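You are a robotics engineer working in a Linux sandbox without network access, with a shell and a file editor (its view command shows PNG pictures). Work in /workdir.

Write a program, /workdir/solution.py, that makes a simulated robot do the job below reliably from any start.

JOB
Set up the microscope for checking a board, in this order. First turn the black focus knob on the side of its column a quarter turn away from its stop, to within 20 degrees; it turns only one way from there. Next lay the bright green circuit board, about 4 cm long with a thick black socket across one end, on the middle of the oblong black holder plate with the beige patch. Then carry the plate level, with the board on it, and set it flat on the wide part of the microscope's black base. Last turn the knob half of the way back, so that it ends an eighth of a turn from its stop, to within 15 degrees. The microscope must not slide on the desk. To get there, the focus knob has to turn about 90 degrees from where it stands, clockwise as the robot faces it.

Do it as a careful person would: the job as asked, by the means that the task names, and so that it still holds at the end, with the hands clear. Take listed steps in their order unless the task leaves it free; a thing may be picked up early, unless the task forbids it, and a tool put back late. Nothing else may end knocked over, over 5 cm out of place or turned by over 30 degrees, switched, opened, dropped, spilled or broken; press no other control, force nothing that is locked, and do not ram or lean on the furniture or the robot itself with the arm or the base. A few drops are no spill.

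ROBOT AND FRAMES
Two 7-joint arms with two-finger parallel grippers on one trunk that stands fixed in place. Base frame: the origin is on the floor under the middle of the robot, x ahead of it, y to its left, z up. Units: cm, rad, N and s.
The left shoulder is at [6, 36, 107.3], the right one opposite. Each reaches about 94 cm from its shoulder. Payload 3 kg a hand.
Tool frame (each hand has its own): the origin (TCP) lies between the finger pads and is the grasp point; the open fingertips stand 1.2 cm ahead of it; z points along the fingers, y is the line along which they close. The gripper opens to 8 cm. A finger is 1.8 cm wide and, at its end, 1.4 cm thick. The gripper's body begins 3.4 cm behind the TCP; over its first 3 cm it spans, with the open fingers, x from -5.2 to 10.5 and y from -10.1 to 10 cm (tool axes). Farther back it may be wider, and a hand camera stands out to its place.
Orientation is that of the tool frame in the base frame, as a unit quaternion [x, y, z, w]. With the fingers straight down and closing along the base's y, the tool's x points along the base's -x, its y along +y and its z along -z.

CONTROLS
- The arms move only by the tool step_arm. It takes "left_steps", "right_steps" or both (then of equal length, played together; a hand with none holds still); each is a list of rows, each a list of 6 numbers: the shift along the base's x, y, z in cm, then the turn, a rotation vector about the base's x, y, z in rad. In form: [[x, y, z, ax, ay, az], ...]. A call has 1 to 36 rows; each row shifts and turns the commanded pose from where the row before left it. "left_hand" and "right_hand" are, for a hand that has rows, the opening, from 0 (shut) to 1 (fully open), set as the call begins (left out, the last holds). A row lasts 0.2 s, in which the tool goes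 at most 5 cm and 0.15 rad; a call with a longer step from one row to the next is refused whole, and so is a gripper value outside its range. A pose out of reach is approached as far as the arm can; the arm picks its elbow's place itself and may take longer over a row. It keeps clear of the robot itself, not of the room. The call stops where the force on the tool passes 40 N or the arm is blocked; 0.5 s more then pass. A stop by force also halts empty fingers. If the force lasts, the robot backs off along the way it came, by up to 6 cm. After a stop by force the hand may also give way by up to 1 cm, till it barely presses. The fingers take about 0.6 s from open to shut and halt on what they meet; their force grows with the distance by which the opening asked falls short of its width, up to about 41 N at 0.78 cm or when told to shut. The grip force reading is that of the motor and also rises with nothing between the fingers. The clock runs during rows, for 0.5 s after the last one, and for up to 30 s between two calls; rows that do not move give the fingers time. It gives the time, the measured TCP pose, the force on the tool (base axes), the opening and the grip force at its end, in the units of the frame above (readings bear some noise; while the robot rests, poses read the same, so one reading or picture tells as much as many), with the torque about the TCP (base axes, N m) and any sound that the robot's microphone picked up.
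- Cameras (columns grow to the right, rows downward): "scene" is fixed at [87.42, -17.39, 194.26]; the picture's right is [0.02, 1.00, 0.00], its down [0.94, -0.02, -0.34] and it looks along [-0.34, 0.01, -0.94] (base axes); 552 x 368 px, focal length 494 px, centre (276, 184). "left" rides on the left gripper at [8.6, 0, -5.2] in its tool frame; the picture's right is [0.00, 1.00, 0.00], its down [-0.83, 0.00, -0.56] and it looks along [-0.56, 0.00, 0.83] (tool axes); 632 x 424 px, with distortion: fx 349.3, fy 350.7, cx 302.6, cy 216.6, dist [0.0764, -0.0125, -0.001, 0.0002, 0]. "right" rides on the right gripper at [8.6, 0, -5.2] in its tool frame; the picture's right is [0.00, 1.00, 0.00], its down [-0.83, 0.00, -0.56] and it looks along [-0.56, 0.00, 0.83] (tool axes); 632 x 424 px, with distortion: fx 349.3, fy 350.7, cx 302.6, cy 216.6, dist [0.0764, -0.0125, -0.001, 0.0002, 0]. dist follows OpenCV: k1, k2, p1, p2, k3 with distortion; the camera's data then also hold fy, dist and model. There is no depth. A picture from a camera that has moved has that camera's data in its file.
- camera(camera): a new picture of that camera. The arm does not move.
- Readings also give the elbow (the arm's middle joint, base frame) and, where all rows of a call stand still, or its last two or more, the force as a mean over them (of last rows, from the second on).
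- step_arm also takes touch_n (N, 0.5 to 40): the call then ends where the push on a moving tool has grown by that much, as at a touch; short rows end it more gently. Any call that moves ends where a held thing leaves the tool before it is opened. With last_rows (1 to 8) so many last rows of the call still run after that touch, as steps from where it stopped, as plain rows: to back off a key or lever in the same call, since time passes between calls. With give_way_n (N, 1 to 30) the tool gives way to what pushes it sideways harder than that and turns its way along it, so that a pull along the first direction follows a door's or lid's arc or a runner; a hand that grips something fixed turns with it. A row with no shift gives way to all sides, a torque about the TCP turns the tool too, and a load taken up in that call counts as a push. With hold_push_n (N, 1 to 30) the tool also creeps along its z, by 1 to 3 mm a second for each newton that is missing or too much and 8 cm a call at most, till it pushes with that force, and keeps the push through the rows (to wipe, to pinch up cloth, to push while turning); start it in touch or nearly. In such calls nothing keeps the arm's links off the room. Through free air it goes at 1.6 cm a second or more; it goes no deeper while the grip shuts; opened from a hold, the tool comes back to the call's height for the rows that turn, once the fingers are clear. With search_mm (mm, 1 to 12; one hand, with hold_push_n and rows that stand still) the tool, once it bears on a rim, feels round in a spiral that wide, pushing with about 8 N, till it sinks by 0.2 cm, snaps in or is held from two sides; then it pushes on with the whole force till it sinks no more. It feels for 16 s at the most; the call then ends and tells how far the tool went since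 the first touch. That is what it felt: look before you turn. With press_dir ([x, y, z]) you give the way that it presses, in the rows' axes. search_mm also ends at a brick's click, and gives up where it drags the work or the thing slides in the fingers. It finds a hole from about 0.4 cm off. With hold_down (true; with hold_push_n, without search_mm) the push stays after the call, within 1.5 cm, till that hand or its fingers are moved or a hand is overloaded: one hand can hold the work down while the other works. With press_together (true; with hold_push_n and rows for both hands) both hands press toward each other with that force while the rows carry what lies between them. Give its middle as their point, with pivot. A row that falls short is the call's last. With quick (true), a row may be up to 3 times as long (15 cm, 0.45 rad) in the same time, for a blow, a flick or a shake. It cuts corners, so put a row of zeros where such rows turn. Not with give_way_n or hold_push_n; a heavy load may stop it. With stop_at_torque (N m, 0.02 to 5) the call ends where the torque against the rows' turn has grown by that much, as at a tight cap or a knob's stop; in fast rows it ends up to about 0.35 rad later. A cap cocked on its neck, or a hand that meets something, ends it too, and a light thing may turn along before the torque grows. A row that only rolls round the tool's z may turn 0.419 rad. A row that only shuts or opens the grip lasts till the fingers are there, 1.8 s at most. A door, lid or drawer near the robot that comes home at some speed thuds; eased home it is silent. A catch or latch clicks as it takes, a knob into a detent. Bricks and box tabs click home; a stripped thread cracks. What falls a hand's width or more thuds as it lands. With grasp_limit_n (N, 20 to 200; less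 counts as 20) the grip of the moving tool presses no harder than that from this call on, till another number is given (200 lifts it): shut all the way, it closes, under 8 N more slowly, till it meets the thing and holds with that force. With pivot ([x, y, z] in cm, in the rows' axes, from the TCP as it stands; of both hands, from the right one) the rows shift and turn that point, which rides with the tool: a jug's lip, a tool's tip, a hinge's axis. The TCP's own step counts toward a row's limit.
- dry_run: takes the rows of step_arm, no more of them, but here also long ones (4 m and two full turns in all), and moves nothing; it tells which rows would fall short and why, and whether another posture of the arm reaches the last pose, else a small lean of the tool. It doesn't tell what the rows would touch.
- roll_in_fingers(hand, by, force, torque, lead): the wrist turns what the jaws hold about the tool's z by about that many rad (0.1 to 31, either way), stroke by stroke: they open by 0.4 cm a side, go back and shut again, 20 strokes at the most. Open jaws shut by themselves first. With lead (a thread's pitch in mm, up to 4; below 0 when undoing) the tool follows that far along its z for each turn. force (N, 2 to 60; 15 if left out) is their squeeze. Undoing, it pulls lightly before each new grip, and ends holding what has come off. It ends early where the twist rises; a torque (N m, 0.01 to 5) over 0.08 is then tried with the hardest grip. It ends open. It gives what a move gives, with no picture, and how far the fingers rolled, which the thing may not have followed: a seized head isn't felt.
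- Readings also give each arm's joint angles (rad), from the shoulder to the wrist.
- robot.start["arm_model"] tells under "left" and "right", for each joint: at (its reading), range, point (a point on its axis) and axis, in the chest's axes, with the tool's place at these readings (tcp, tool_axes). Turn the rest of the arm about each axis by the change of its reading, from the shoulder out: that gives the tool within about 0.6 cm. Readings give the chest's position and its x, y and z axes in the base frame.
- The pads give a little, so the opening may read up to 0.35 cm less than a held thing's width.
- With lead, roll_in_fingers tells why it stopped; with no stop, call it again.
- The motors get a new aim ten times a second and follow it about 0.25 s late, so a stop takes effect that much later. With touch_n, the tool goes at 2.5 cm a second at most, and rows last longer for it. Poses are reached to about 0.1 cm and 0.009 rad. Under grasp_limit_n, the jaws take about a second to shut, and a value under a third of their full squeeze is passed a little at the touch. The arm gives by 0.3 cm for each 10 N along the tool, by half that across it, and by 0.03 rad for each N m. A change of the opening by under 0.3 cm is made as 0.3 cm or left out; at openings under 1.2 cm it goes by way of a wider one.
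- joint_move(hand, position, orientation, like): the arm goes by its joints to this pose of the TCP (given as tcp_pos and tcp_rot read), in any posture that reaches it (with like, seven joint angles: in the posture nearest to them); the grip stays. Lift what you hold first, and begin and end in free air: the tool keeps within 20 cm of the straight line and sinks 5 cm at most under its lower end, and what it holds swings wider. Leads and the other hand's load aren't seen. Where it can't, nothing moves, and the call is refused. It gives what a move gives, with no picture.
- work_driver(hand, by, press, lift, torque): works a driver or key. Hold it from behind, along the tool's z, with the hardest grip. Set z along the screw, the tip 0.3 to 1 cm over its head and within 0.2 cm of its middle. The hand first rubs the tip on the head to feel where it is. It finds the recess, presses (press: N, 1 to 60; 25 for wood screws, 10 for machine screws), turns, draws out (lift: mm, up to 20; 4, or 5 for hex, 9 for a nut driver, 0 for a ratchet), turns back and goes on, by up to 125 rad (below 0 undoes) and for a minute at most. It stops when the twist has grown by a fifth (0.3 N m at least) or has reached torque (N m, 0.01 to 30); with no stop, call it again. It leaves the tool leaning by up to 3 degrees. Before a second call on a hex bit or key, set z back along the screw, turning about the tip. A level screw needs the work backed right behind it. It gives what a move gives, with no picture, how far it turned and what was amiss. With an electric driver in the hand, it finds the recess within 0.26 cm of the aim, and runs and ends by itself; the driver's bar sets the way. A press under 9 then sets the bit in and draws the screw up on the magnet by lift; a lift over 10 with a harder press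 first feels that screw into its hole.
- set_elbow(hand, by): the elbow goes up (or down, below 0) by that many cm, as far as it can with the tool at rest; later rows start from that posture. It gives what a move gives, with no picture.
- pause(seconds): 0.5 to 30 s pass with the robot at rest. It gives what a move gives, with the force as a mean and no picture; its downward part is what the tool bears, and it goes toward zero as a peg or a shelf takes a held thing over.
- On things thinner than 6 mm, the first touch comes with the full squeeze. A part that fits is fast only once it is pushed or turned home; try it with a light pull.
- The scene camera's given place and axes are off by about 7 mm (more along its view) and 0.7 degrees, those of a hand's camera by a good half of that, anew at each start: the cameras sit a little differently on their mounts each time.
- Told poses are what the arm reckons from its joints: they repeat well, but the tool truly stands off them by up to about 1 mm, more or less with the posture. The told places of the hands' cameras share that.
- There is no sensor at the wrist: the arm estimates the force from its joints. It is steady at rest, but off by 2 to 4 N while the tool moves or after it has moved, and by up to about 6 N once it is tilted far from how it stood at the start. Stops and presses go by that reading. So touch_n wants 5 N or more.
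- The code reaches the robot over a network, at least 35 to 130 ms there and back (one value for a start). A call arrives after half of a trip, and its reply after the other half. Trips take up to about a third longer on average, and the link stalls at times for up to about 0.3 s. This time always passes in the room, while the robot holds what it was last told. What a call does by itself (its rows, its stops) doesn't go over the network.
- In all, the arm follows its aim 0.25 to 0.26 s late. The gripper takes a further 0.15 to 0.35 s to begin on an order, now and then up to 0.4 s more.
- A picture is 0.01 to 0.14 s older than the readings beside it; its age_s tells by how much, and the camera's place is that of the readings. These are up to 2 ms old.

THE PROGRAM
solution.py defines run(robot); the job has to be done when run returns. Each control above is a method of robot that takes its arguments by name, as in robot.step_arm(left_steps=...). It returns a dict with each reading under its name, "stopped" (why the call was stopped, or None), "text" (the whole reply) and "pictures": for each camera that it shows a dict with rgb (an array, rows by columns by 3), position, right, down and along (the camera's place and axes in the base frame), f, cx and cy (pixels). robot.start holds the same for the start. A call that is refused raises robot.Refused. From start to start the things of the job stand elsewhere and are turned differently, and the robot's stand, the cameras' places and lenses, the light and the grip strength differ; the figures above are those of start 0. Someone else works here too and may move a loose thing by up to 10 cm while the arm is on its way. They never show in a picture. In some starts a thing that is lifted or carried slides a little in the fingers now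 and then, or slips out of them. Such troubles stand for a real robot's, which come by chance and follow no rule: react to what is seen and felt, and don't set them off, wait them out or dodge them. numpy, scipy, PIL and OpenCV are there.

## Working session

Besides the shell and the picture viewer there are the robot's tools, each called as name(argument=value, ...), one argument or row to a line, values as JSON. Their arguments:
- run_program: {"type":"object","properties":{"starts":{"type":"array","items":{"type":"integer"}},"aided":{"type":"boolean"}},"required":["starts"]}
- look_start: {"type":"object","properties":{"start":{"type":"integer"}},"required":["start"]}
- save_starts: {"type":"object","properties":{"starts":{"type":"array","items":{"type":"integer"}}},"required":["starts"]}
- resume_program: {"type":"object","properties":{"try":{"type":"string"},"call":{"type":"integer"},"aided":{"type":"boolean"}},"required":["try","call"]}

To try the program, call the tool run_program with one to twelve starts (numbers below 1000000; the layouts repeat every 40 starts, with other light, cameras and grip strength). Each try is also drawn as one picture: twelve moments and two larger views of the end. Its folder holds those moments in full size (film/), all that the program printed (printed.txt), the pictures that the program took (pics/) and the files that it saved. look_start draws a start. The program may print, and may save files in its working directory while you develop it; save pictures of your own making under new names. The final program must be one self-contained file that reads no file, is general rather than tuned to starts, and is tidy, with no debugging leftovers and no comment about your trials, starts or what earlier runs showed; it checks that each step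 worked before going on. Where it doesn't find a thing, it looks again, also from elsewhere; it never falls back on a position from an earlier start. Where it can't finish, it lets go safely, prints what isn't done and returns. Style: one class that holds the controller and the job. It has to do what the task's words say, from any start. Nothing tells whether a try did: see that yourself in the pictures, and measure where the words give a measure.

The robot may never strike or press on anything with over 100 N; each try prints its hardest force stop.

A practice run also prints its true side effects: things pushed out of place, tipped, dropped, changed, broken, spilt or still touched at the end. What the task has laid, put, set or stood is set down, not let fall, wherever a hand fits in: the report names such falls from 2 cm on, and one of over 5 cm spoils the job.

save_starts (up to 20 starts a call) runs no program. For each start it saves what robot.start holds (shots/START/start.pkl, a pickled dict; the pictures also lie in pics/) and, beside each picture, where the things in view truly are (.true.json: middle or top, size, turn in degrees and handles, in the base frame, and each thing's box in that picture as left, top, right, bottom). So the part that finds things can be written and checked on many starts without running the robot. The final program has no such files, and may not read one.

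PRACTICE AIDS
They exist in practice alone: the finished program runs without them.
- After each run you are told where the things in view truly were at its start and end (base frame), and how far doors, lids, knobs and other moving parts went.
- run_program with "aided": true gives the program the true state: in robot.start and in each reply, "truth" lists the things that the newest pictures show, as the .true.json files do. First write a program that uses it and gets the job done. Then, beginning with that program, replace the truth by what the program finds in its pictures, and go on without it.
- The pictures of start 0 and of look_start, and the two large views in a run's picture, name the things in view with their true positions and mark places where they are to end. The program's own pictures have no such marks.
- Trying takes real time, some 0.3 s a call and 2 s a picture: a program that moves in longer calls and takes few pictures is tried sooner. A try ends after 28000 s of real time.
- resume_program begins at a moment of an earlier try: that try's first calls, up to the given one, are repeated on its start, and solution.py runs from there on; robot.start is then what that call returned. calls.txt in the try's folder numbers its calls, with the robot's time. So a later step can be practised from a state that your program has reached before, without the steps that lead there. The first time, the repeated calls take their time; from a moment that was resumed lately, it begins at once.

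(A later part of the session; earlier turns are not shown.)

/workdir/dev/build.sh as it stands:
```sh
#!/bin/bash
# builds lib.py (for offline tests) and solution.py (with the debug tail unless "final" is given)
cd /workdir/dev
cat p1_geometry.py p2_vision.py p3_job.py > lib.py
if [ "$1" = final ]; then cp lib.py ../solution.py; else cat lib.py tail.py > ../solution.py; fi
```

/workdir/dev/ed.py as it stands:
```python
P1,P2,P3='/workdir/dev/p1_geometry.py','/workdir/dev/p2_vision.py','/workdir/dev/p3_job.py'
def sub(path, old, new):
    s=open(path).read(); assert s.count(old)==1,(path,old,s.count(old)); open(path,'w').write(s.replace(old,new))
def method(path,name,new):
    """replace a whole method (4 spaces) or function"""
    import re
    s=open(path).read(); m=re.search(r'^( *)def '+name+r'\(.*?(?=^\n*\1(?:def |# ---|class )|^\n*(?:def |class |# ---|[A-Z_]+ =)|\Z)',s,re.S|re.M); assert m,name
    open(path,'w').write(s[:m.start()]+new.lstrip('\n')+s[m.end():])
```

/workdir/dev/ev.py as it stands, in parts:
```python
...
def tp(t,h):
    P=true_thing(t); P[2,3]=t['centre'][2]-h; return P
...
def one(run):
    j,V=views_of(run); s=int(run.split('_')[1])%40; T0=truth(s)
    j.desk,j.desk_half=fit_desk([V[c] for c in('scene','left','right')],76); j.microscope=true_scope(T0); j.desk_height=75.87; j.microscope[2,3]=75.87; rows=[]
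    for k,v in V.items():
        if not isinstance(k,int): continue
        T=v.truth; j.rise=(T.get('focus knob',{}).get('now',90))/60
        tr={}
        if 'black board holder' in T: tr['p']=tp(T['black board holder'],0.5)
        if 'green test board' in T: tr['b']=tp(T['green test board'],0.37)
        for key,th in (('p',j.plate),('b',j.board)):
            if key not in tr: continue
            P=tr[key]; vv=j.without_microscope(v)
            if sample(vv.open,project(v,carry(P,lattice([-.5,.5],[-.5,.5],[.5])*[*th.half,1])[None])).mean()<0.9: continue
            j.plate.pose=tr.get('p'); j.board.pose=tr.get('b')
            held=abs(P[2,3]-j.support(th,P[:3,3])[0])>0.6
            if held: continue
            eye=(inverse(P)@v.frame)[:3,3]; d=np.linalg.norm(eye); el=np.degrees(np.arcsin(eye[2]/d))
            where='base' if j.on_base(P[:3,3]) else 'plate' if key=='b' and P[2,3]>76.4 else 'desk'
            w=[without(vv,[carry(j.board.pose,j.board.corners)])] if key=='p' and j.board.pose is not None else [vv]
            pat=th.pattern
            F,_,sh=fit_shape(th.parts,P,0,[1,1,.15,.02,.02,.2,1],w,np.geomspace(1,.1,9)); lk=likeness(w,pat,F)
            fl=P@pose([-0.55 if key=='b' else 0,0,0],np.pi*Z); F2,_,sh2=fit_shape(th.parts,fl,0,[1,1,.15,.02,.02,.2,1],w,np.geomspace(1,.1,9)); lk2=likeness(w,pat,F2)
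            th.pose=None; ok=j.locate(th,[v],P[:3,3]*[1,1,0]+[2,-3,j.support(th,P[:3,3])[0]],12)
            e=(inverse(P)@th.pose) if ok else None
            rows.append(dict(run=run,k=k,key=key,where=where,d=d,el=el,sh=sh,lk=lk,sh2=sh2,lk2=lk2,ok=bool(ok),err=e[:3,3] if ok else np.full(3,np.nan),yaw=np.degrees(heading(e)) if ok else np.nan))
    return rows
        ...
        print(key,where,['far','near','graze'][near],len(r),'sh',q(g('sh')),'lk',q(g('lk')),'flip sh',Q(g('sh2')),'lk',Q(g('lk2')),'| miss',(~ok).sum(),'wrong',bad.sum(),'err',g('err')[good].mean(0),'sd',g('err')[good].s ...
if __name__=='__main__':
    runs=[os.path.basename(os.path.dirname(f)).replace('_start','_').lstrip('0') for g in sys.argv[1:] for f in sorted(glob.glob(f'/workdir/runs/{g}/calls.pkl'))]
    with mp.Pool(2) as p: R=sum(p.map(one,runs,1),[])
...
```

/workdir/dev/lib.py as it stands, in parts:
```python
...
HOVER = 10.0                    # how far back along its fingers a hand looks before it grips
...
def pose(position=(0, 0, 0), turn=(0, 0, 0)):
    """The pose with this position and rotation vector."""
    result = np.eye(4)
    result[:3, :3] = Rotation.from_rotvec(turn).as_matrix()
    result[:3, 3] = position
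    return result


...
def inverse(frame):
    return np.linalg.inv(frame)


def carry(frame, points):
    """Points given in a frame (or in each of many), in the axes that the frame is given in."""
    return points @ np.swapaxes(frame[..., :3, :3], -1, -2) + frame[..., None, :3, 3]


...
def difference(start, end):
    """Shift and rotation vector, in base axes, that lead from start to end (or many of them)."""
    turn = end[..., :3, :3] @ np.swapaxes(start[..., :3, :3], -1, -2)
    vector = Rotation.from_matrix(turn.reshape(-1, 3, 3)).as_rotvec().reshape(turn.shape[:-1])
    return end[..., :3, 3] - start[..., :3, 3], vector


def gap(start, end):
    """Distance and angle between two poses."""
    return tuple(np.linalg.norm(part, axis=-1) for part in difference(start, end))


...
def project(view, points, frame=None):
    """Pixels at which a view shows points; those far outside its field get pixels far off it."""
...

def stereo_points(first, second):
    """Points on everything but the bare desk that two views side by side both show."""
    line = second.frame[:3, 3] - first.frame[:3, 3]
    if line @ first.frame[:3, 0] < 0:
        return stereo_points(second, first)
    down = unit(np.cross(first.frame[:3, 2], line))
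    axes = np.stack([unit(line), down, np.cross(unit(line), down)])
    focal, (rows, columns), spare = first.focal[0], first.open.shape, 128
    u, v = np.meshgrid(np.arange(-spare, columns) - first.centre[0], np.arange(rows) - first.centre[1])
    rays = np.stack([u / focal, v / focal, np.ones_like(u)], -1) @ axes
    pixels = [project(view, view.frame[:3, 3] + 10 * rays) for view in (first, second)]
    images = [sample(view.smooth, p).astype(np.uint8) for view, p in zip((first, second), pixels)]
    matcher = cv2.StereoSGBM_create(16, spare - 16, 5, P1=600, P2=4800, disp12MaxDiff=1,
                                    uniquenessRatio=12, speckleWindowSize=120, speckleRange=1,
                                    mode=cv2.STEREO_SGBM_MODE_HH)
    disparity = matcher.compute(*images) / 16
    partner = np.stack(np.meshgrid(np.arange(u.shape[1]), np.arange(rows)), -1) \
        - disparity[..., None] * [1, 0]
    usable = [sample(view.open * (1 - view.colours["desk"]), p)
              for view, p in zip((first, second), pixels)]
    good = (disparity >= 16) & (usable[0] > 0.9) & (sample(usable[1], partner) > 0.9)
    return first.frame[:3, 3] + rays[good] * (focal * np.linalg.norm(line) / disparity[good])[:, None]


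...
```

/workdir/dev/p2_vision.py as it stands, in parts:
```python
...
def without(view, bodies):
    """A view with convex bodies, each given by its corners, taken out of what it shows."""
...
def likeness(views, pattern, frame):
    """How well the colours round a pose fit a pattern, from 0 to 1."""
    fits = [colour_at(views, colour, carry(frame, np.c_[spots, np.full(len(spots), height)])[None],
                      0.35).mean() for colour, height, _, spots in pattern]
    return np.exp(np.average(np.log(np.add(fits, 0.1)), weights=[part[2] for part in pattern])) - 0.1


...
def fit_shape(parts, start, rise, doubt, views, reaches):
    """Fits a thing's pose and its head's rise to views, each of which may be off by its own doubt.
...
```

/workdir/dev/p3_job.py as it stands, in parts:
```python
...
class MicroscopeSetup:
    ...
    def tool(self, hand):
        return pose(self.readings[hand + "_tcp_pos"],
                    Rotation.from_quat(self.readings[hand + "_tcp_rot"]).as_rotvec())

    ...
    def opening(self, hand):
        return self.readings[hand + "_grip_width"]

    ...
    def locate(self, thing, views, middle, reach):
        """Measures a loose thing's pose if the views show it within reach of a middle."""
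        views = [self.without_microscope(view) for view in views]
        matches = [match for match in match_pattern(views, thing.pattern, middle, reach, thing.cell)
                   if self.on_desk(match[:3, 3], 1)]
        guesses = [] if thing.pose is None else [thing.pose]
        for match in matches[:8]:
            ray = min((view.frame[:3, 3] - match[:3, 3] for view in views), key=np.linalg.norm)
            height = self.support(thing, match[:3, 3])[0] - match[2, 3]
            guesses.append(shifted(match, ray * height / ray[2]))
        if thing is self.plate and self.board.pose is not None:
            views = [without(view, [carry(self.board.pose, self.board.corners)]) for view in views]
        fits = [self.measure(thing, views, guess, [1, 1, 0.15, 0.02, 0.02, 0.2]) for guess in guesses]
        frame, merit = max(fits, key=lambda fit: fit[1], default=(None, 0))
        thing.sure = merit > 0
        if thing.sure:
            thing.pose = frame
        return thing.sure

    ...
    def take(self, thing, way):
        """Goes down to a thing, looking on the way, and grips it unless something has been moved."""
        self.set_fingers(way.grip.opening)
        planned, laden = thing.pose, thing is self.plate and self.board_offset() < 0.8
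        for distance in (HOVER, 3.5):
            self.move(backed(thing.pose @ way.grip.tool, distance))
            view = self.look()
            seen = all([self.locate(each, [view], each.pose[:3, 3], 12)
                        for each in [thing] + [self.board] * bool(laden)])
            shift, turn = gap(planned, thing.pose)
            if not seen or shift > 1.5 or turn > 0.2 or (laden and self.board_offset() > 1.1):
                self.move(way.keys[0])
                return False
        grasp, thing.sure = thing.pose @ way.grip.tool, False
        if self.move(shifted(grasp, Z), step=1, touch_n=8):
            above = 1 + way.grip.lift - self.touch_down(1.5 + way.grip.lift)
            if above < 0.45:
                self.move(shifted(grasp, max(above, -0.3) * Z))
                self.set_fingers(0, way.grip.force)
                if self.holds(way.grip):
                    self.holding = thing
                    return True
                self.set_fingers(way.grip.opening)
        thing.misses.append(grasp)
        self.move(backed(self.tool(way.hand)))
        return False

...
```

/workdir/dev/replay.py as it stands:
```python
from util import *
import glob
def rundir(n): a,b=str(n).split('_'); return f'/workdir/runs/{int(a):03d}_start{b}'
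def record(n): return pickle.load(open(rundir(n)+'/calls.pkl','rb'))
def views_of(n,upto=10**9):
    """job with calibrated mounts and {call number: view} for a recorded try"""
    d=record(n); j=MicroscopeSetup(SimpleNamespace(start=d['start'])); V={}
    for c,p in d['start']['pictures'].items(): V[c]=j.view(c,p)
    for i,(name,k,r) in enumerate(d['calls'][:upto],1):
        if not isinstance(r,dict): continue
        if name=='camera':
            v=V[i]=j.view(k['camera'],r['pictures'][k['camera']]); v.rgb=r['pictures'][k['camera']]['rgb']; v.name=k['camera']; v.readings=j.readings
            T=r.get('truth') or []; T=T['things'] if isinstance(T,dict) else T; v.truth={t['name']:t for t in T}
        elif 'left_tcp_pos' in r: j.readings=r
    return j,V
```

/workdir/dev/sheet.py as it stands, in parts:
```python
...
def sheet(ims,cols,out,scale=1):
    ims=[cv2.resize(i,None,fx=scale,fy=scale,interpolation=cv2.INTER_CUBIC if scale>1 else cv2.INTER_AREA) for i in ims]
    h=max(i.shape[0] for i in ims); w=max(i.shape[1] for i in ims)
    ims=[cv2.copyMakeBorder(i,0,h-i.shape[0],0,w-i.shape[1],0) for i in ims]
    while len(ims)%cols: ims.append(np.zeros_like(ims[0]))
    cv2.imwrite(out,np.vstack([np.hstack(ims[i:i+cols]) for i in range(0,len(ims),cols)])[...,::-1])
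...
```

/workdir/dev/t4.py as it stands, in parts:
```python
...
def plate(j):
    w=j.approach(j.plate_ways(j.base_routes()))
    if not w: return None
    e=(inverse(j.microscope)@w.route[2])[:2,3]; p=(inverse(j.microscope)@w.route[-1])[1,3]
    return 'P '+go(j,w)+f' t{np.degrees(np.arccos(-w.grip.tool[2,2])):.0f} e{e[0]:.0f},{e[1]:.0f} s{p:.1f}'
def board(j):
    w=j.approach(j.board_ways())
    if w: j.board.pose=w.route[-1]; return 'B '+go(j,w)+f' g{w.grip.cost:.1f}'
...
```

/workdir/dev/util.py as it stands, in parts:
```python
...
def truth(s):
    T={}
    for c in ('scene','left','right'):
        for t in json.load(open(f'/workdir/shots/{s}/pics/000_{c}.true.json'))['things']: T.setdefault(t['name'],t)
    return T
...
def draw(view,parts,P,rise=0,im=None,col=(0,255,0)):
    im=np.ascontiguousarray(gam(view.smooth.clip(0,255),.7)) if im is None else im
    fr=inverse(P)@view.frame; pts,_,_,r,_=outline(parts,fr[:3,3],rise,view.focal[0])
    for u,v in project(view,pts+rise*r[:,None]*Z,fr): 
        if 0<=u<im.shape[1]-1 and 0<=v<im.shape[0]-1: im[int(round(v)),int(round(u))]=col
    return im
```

View /workdir/pics/v.png

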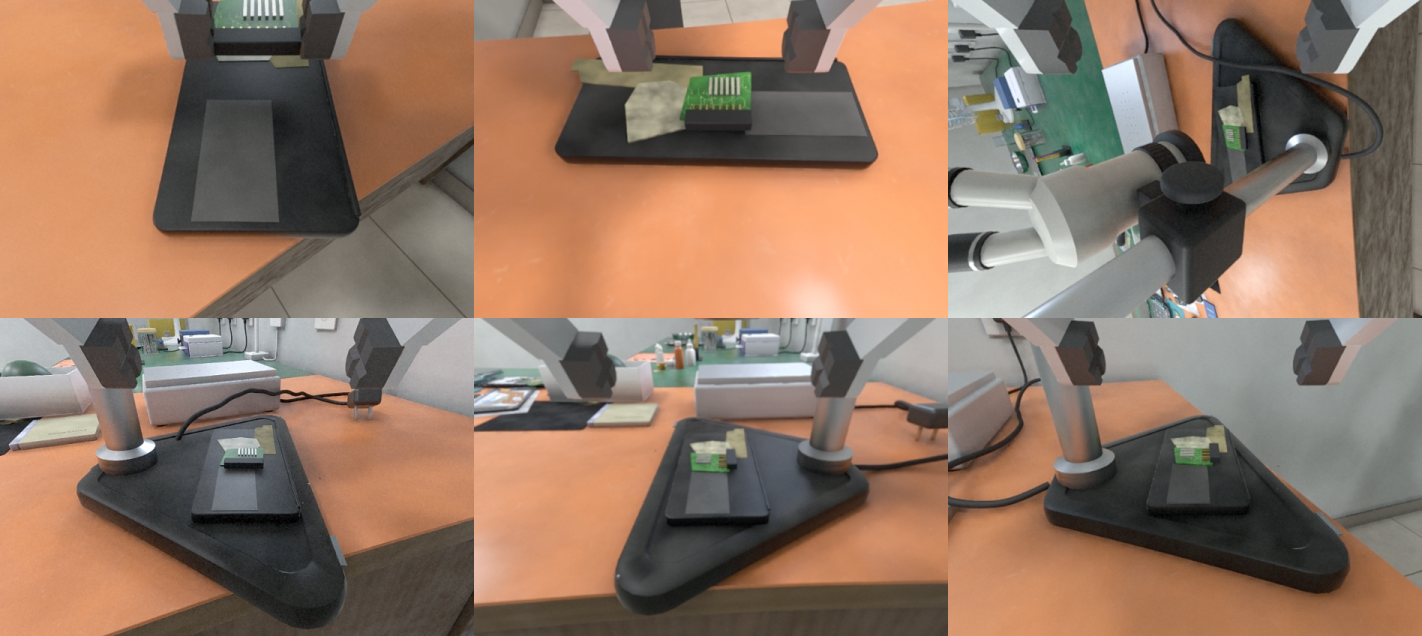

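```bash
cd /workdir/dev && python - <<'E'
from ed import *
method(P3,'measure','''
    def measure(self, thing, views, guess):
        """Fits a thing to some views; gives its pose and a merit, above 1 if it is truly there."""
        if likeness(views, thing.pattern, guess) < 0.3:
            return guess, 0
        frame, _, share = fit_shape(thing.parts, guess, 0, [1, 1, 0.15, 0.02, 0.02, 0.2, 1], views,
                                    np.geomspace(1, 0.1, 9))
        expected = thing.pose is not None and np.less(gap(thing.pose, frame), (1.5, 0.2)).all()
        return frame, (share + likeness(views, thing.pattern, frame) + 0.12 * expected) * (share > 0.28)
''')
sub(P3,'''        fits = [self.measure(thing, views, guess, [1, 1, 0.15, 0.02, 0.02, 0.2]) for guess in guesses]
''','''        fits = [self.measure(thing, views, guess) for guess in guesses]
''')
sub(P3,"thing.sure = merit > 0","thing.sure = merit > 1")
sub(P3,'''            seen = all([self.locate(each, [view], each.pose[:3, 3], 12)
                        for each in [thing] + [self.board] * bool(laden)])
''','''            seen = self.locate(thing, [view], thing.pose[:3, 3], 12)
            if seen and laden and distance == HOVER:
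                seen = self.locate(self.board, [view], self.board.pose[:3, 3], 12)
''')
E
./build.sh; cat > ih.py <<'E'
from ev import *
def one(run):
    j,V=views_of(run); out=[]
    for k,v in V.items():
        if not isinstance(k,int): continue
        j.readings=v.readings; w=j.opening(v.name); tool=j.tool(v.name)
        for name,th,h,wid in (('black board holder',j.plate,.5,(7.17,)),('green test board',j.board,.37,(3.11,.85))):
            if min(abs(w-x) for x in wid)<0.3 and name in v.truth:
                t=v.truth[name]; P=tp(t,h); rel=inverse(P)@tool; s=f"{run} {k} {name[:5]} w {w:.2f} tcp in thing {rel[:3,3]} yaw {np.degrees(np.arctan2(-rel[0,1],rel[1,1])):.0f} tilt {t['tilt']}"
                vv=v
                if th is j.plate and 'green test board' in v.truth: vv=without(v,[carry(tp(v.truth['green test board'],.37),j.board.corners)])
                F,_,sh=fit_shape(th.parts,P@pose([.3,0,.2],[0,.03,0]),0,[.5,.1,.5,.02,.1,.02,1],[vv],np.geomspace(1,.1,9)); a,b=difference(np.eye(4),inverse(P)@F)
                out.append(s+f" | fit {a} {np.degrees(b).round(1)} sh {sh:.2f}")
    return out
if __name__=='__main__':
    runs=[os.path.basename(os.path.dirname(f)).replace('_start','_').lstrip('0') for g in sys.argv[1:] for f in sorted(glob.glob(f'/workdir/runs/{g}/calls.pkl'))]
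    with mp.Pool(2) as p: print('\n'.join(sorted(sum(p.map(one,runs,1),[]),key=lambda s:s.split()[2])))
E
export OMP_NUM_THREADS=1; python -W ignore ih.py '011_*'
```

```text
11_0 147 black w 7.15 tcp in thing [-6.31 -0.08  1.76] yaw -0 tilt 1 | fit [-0.38 -0.08 -0.03] [-0.6  0.2 -0. ] sh 0.73
11_0 151 black w 7.15 tcp in thing [-6.33 -0.03  1.76] yaw -0 tilt 1 | fit [-0.38 -0.02  0.  ] [-0.7  0.9  0.3] sh 0.41
11_11 129 black w 7.17 tcp in thing [-6.28 -0.05  1.62] yaw 0 tilt 0 | fit [-1.44  0.18  0.24] [-0.7  0.3 -0.8] sh 0.55
11_11 133 black w 7.17 tcp in thing [-6.3  -0.06  1.65] yaw -0 tilt 0 | fit [0.45 0.04 0.29] [-0.6  2.6 -1.1] sh 0.28
11_15 163 black w 7.17 tcp in thing [-6.15 -0.02  1.63] yaw -0 tilt 0 | fit [0.4  0.06 0.16] [ 0.8  2.4 -0.8] sh 0.12
11_15 167 black w 7.17 tcp in thing [-6.26 -0.08  1.62] yaw -0 tilt 0 | fit [0.84 0.08 0.16] [ 0.4  2.4 -0.8] sh 0.24
11_17 87 black w 7.18 tcp in thing [ 6.19 -0.02  1.41] yaw 180 tilt 1 | fit [ 0.67 -0.08 -0.09] [-0.  -0.4  0.6] sh 0.81
11_17 91 black w 7.18 tcp in thing [6.11 0.04 1.46] yaw 180 tilt 0 | fit [ 0.48 -0.06 -0.06] [-0.3 -0.4  0.6] sh 0.69
11_26 162 black w 7.17 tcp in thing [-6.29 -0.04  1.62] yaw 0 tilt 0 | fit [0.23 0.1  0.32] [0.9 2.1 0. ] sh 0.25
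11_26 166 black w 7.17 tcp in thing [-6.35  0.08  1.68] yaw -0 tilt 0 | fit [-0.12  0.09  0.37] [ 0.7  2.7 -0.9] sh 0.22
11_34 86 black w 7.18 tcp in thing [-6.31  0.03  1.55] yaw -0 tilt 1 | fit [0.45 0.02 0.24] [ 1.6  2.4 -0.1] sh 0.16
11_34 90 black w 7.18 tcp in thing [-6.27 -0.07  1.57] yaw 0 tilt 0 | fit [0.97 0.14 0.24] [ 2.1  1.9 -1.6] sh 0.18
11_4 94 black w 7.16 tcp in thing [-6.3  -0.05  1.63] yaw -0 tilt 0 | fit [-1.23 -0.07  0.09] [-0.6  1.  -1.2] sh 0.59
11_4 98 black w 7.16 tcp in thing [-6.25  0.1   2.05] yaw -1 tilt 4 | fit [-1.16  0.03  0.16] [-0.2  4.  -1.4] sh 0.52
11_7 107 black w 7.17 tcp in thing [6.2  0.01 1.53] yaw 180 tilt 1 | fit [ 0.96 -0.    0.01] [ 0.  -0.2  0.4] sh 0.50
11_7 111 black w 7.17 tcp in thing [6.2  0.   1.54] yaw 180 tilt 1 | fit [1.04 0.14 0.11] [ 0.9  0.3 -0.9] sh 0.61
11_9 95 black w 7.18 tcp in thing [-6.32  0.04  1.61] yaw -0 tilt 0 | fit [ 1.6  -0.    0.09] [-0.4  2.  -2. ] sh 0.34
11_9 99 black w 7.18 tcp in thing [-6.21 -0.04  1.67] yaw 0 tilt 0 | fit [ 0.45 -0.05  0.24] [-0.4  3.4 -0.3] sh 0.28
11_0 80 green w 0.78 tcp in thing [ 1.64 -0.29  1.79] yaw -90 tilt 1 | fit [-0.05 -0.11  0.02] [2.7 3.2 1. ] sh 0.33
11_0 121 green w 3.12 tcp in thing [1.85 0.13 1.59] yaw 1 tilt 2 | fit [ 0.06 -0.02 -0.14] [-0.2  0.6 -0.3] sh 0.75
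11_11 64 green w 3.11 tcp in thing [1.52 0.08 1.57] yaw -180 tilt 1 | fit [-0.4  -0.06 -0.26] [0.  1.4 0.5] sh 0.44
11_11 105 green w 3.11 tcp in thing [1.8  0.11 1.69] yaw 1 tilt 3 | fit [ 0.21 -0.05 -0.15] [-0.8  4.6  0.2] sh 0.41
11_15 76 green w 3.11 tcp in thing [1.77 0.1  1.49] yaw 0 tilt 1 | fit [ 0.   -0.05 -0.14] [-0.2  1.2 -0.4] sh 0.70
11_15 112 green w 3.11 tcp in thing [1.76 0.06 1.46] yaw -179 tilt 2 | fit [-0.33 -0.11 -0.3 ] [0.9 1.  0.9] sh 0.40
11_17 63 green w 3.11 tcp in thing [1.48 0.08 1.68] yaw -179 tilt 1 | fit [ 2.91 -0.01  1.75] [-1.  -5.6 -1.7] sh 0.25
11_26 60 green w 3.13 tcp in thing [1.65 0.1  1.45] yaw -178 tilt 0 | fit [-1.15 -0.11 -0.77] [0.1 5.8 0.2] sh 0.43
11_26 135 green w 3.11 tcp in thing [1.71 0.13 1.67] yaw -178 tilt 1 | fit [-1.22 -0.08 -0.54] [ 0.2 10.1  0.1] sh 0.41
11_34 59 green w 3.10 tcp in thing [1.63 0.08 1.42] yaw -178 tilt 1 | fit [-0.79 -0.01 -0.59] [0.6 2.  0.4] sh 0.43
11_36 79 green w 3.09 tcp in thing [1.77 0.19 1.5 ] yaw 1 tilt 0 | fit [ 0.11  0.03 -0.13] [-0.6  2.1 -0.5] sh 0.74
11_4 65 green w 3.10 tcp in thing [1.63 0.   1.79] yaw 0 tilt 4 | fit [ 0.01 -0.1  -0.31] [-0.1 -4.6 -0.3] sh 0.52
11_7 79 green w 3.11 tcp in thing [1.67 0.15 1.5 ] yaw -178 tilt 1 | fit [-1.15  0.05 -0.76] [ 0.  3. -0.] sh 0.46
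11_9 65 green w 3.12 tcp in thing [1.63 0.13 1.38] yaw 0 tilt 1 | fit [ 0.47 -0.05 -0.2 ] [ 0.1  9.6 -0.1] sh 0.32
```

```bash
cd /workdir/dev && grep -h "^find_microscope\|^stroke" ../runs/01[01]_*/log.txt | sed 's/.*(\(.*\),\(.*\),\(.*\)|.*/\3/' | sort -n | tr '\n' ' '; python - <<'E'
from ev import *
ims=[]
for run,ks in [('11_4',(94,98)),('11_15',(163,167)),('11_34',(86,90)),('11_26',(162,166)),('11_7',(107,111)),('11_9',(95,99))]:
    j,V=views_of(run,ks[1]+1)
    for k in ks:
        v=V[k]; im=np.ascontiguousarray(gam(v.rgb,.7)); P=tp(v.truth['black board holder'],.5)
        if run!='11_4' or k==94: draw(v,j.plate.parts[:1],P,im=im,col=(255,0,0))
        im=np.ascontiguousarray(im[::-1,::-1][30:250,130:530]); cv2.putText(im,f'{run} {k}',(3,14),0,.5,(255,255,0),1); ims.append(im)
sheet(ims,4,'/workdir/pics/v.png')
E
```

```text
75.74 75.79 75.79 75.79 75.81 75.83 75.84 75.85 75.86 75.86 75.86 75.87 75.87 75.87 75.87 75.88 75.88 75.88 75.89 75.89 75.90 75.91 75.92 75.95 75.95 75.96 75.97 75.97 75.97 75.99 75.99 75.99 76.00 76.00 76.00 76.01 76.02 76.03 76.03 76.03 76.04 76.04 76.05 76.05 76.07 76.13 76.13 76.16 76.39 76.47 76.52 
```

View /workdir/pics/v.png

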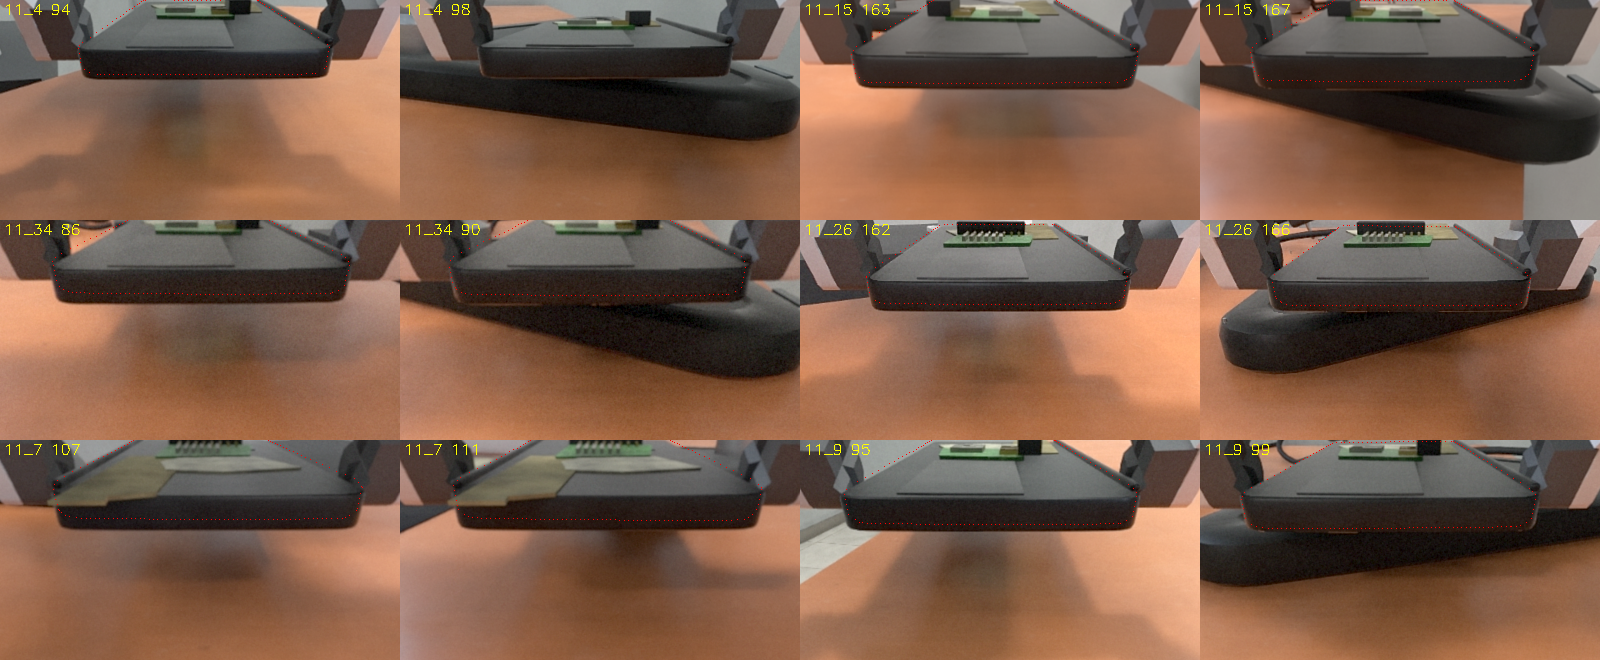

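```bash
cd /workdir/dev && python - <<'E'
from ed import *
sub(P2,'''def stereo_points(''','''def seen_turn(first, later, corners, hinge):
    """By what angle a body has turned about a hinge's y axis, in two views that move with the hinge.

    The body and the hinge are given as they were in the first view; None if the body is lost.
    """
    pixels = project(first, corners)
    size = first.open.shape[::-1]
    (left, top), (right, bottom) = np.clip([pixels.min(0), pixels.max(0)], 0, size).astype(int)
    if min(right - left, bottom - top) < 8:
        return None
    scores = cv2.matchTemplate(later.smooth, first.smooth[top:bottom, left:right], cv2.TM_CCOEFF_NORMED)
    rows, columns = np.indices(scores.shape)
    scores[(np.abs(columns - left) > 20) | (np.abs(rows - top) > 50)] = 0
    _, best, _, corner = cv2.minMaxLoc(scores)
    rate = (project(first, carry(hinge @ pose(turn=0.1 * Y) @ inverse(hinge), corners)) - pixels).mean(0) / 0.1
    return np.subtract(corner, (left, top)) @ rate / (rate @ rate) if best > 0.55 else None


def stereo_points(''')
E
./build.sh; python - <<'E'
from ev import *
import lib
for run,ks in [('11_4',(94,98)),('11_15',(163,167)),('11_34',(86,90)),('11_26',(162,166)),('11_7',(107,111)),('11_9',(95,99)),('11_0',(147,151)),('11_11',(129,133)),('11_17',(87,91))]:
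    j,V=views_of(run,ks[1]+1); a,b=V[ks[0]],V[ks[1]]; j.readings=a.readings; C=carry(tp(a.truth['green test board'],.37),j.board.corners)
    old=cv2.minMaxLoc; got=[]
    def f(s): r=old(s); got.append(r[1]); return r
    cv2.minMaxLoc=f; t=seen_turn(a,b,C,j.tool(a.name)); cv2.minMaxLoc=old
    px=project(a,C); print(run,None if t is None else round(np.degrees(t),1),np.round(got,2),px.min(0).round(),px.max(0).round())
E
```

```text
11_4 3.9 [0.89] [250. 375.] [347. 402.]
11_15 0.4 [0.75] [262. 375.] [379. 404.]
11_34 0.3 [0.8] [238. 382.] [347. 409.]
11_26 0.0 [0.95] [270. 366.] [361. 395.]
11_7 -0.0 [0.8] [251. 380.] [349. 408.]
11_9 0.0 [0.86] [258. 375.] [364. 403.]
11_0 0.4 [0.81] [268. 361.] [366. 390.]
11_11 0.0 [0.8] [271. 371.] [370. 401.]
11_17 17.1 [0.91] [243. 386.] [346. 412.]
```

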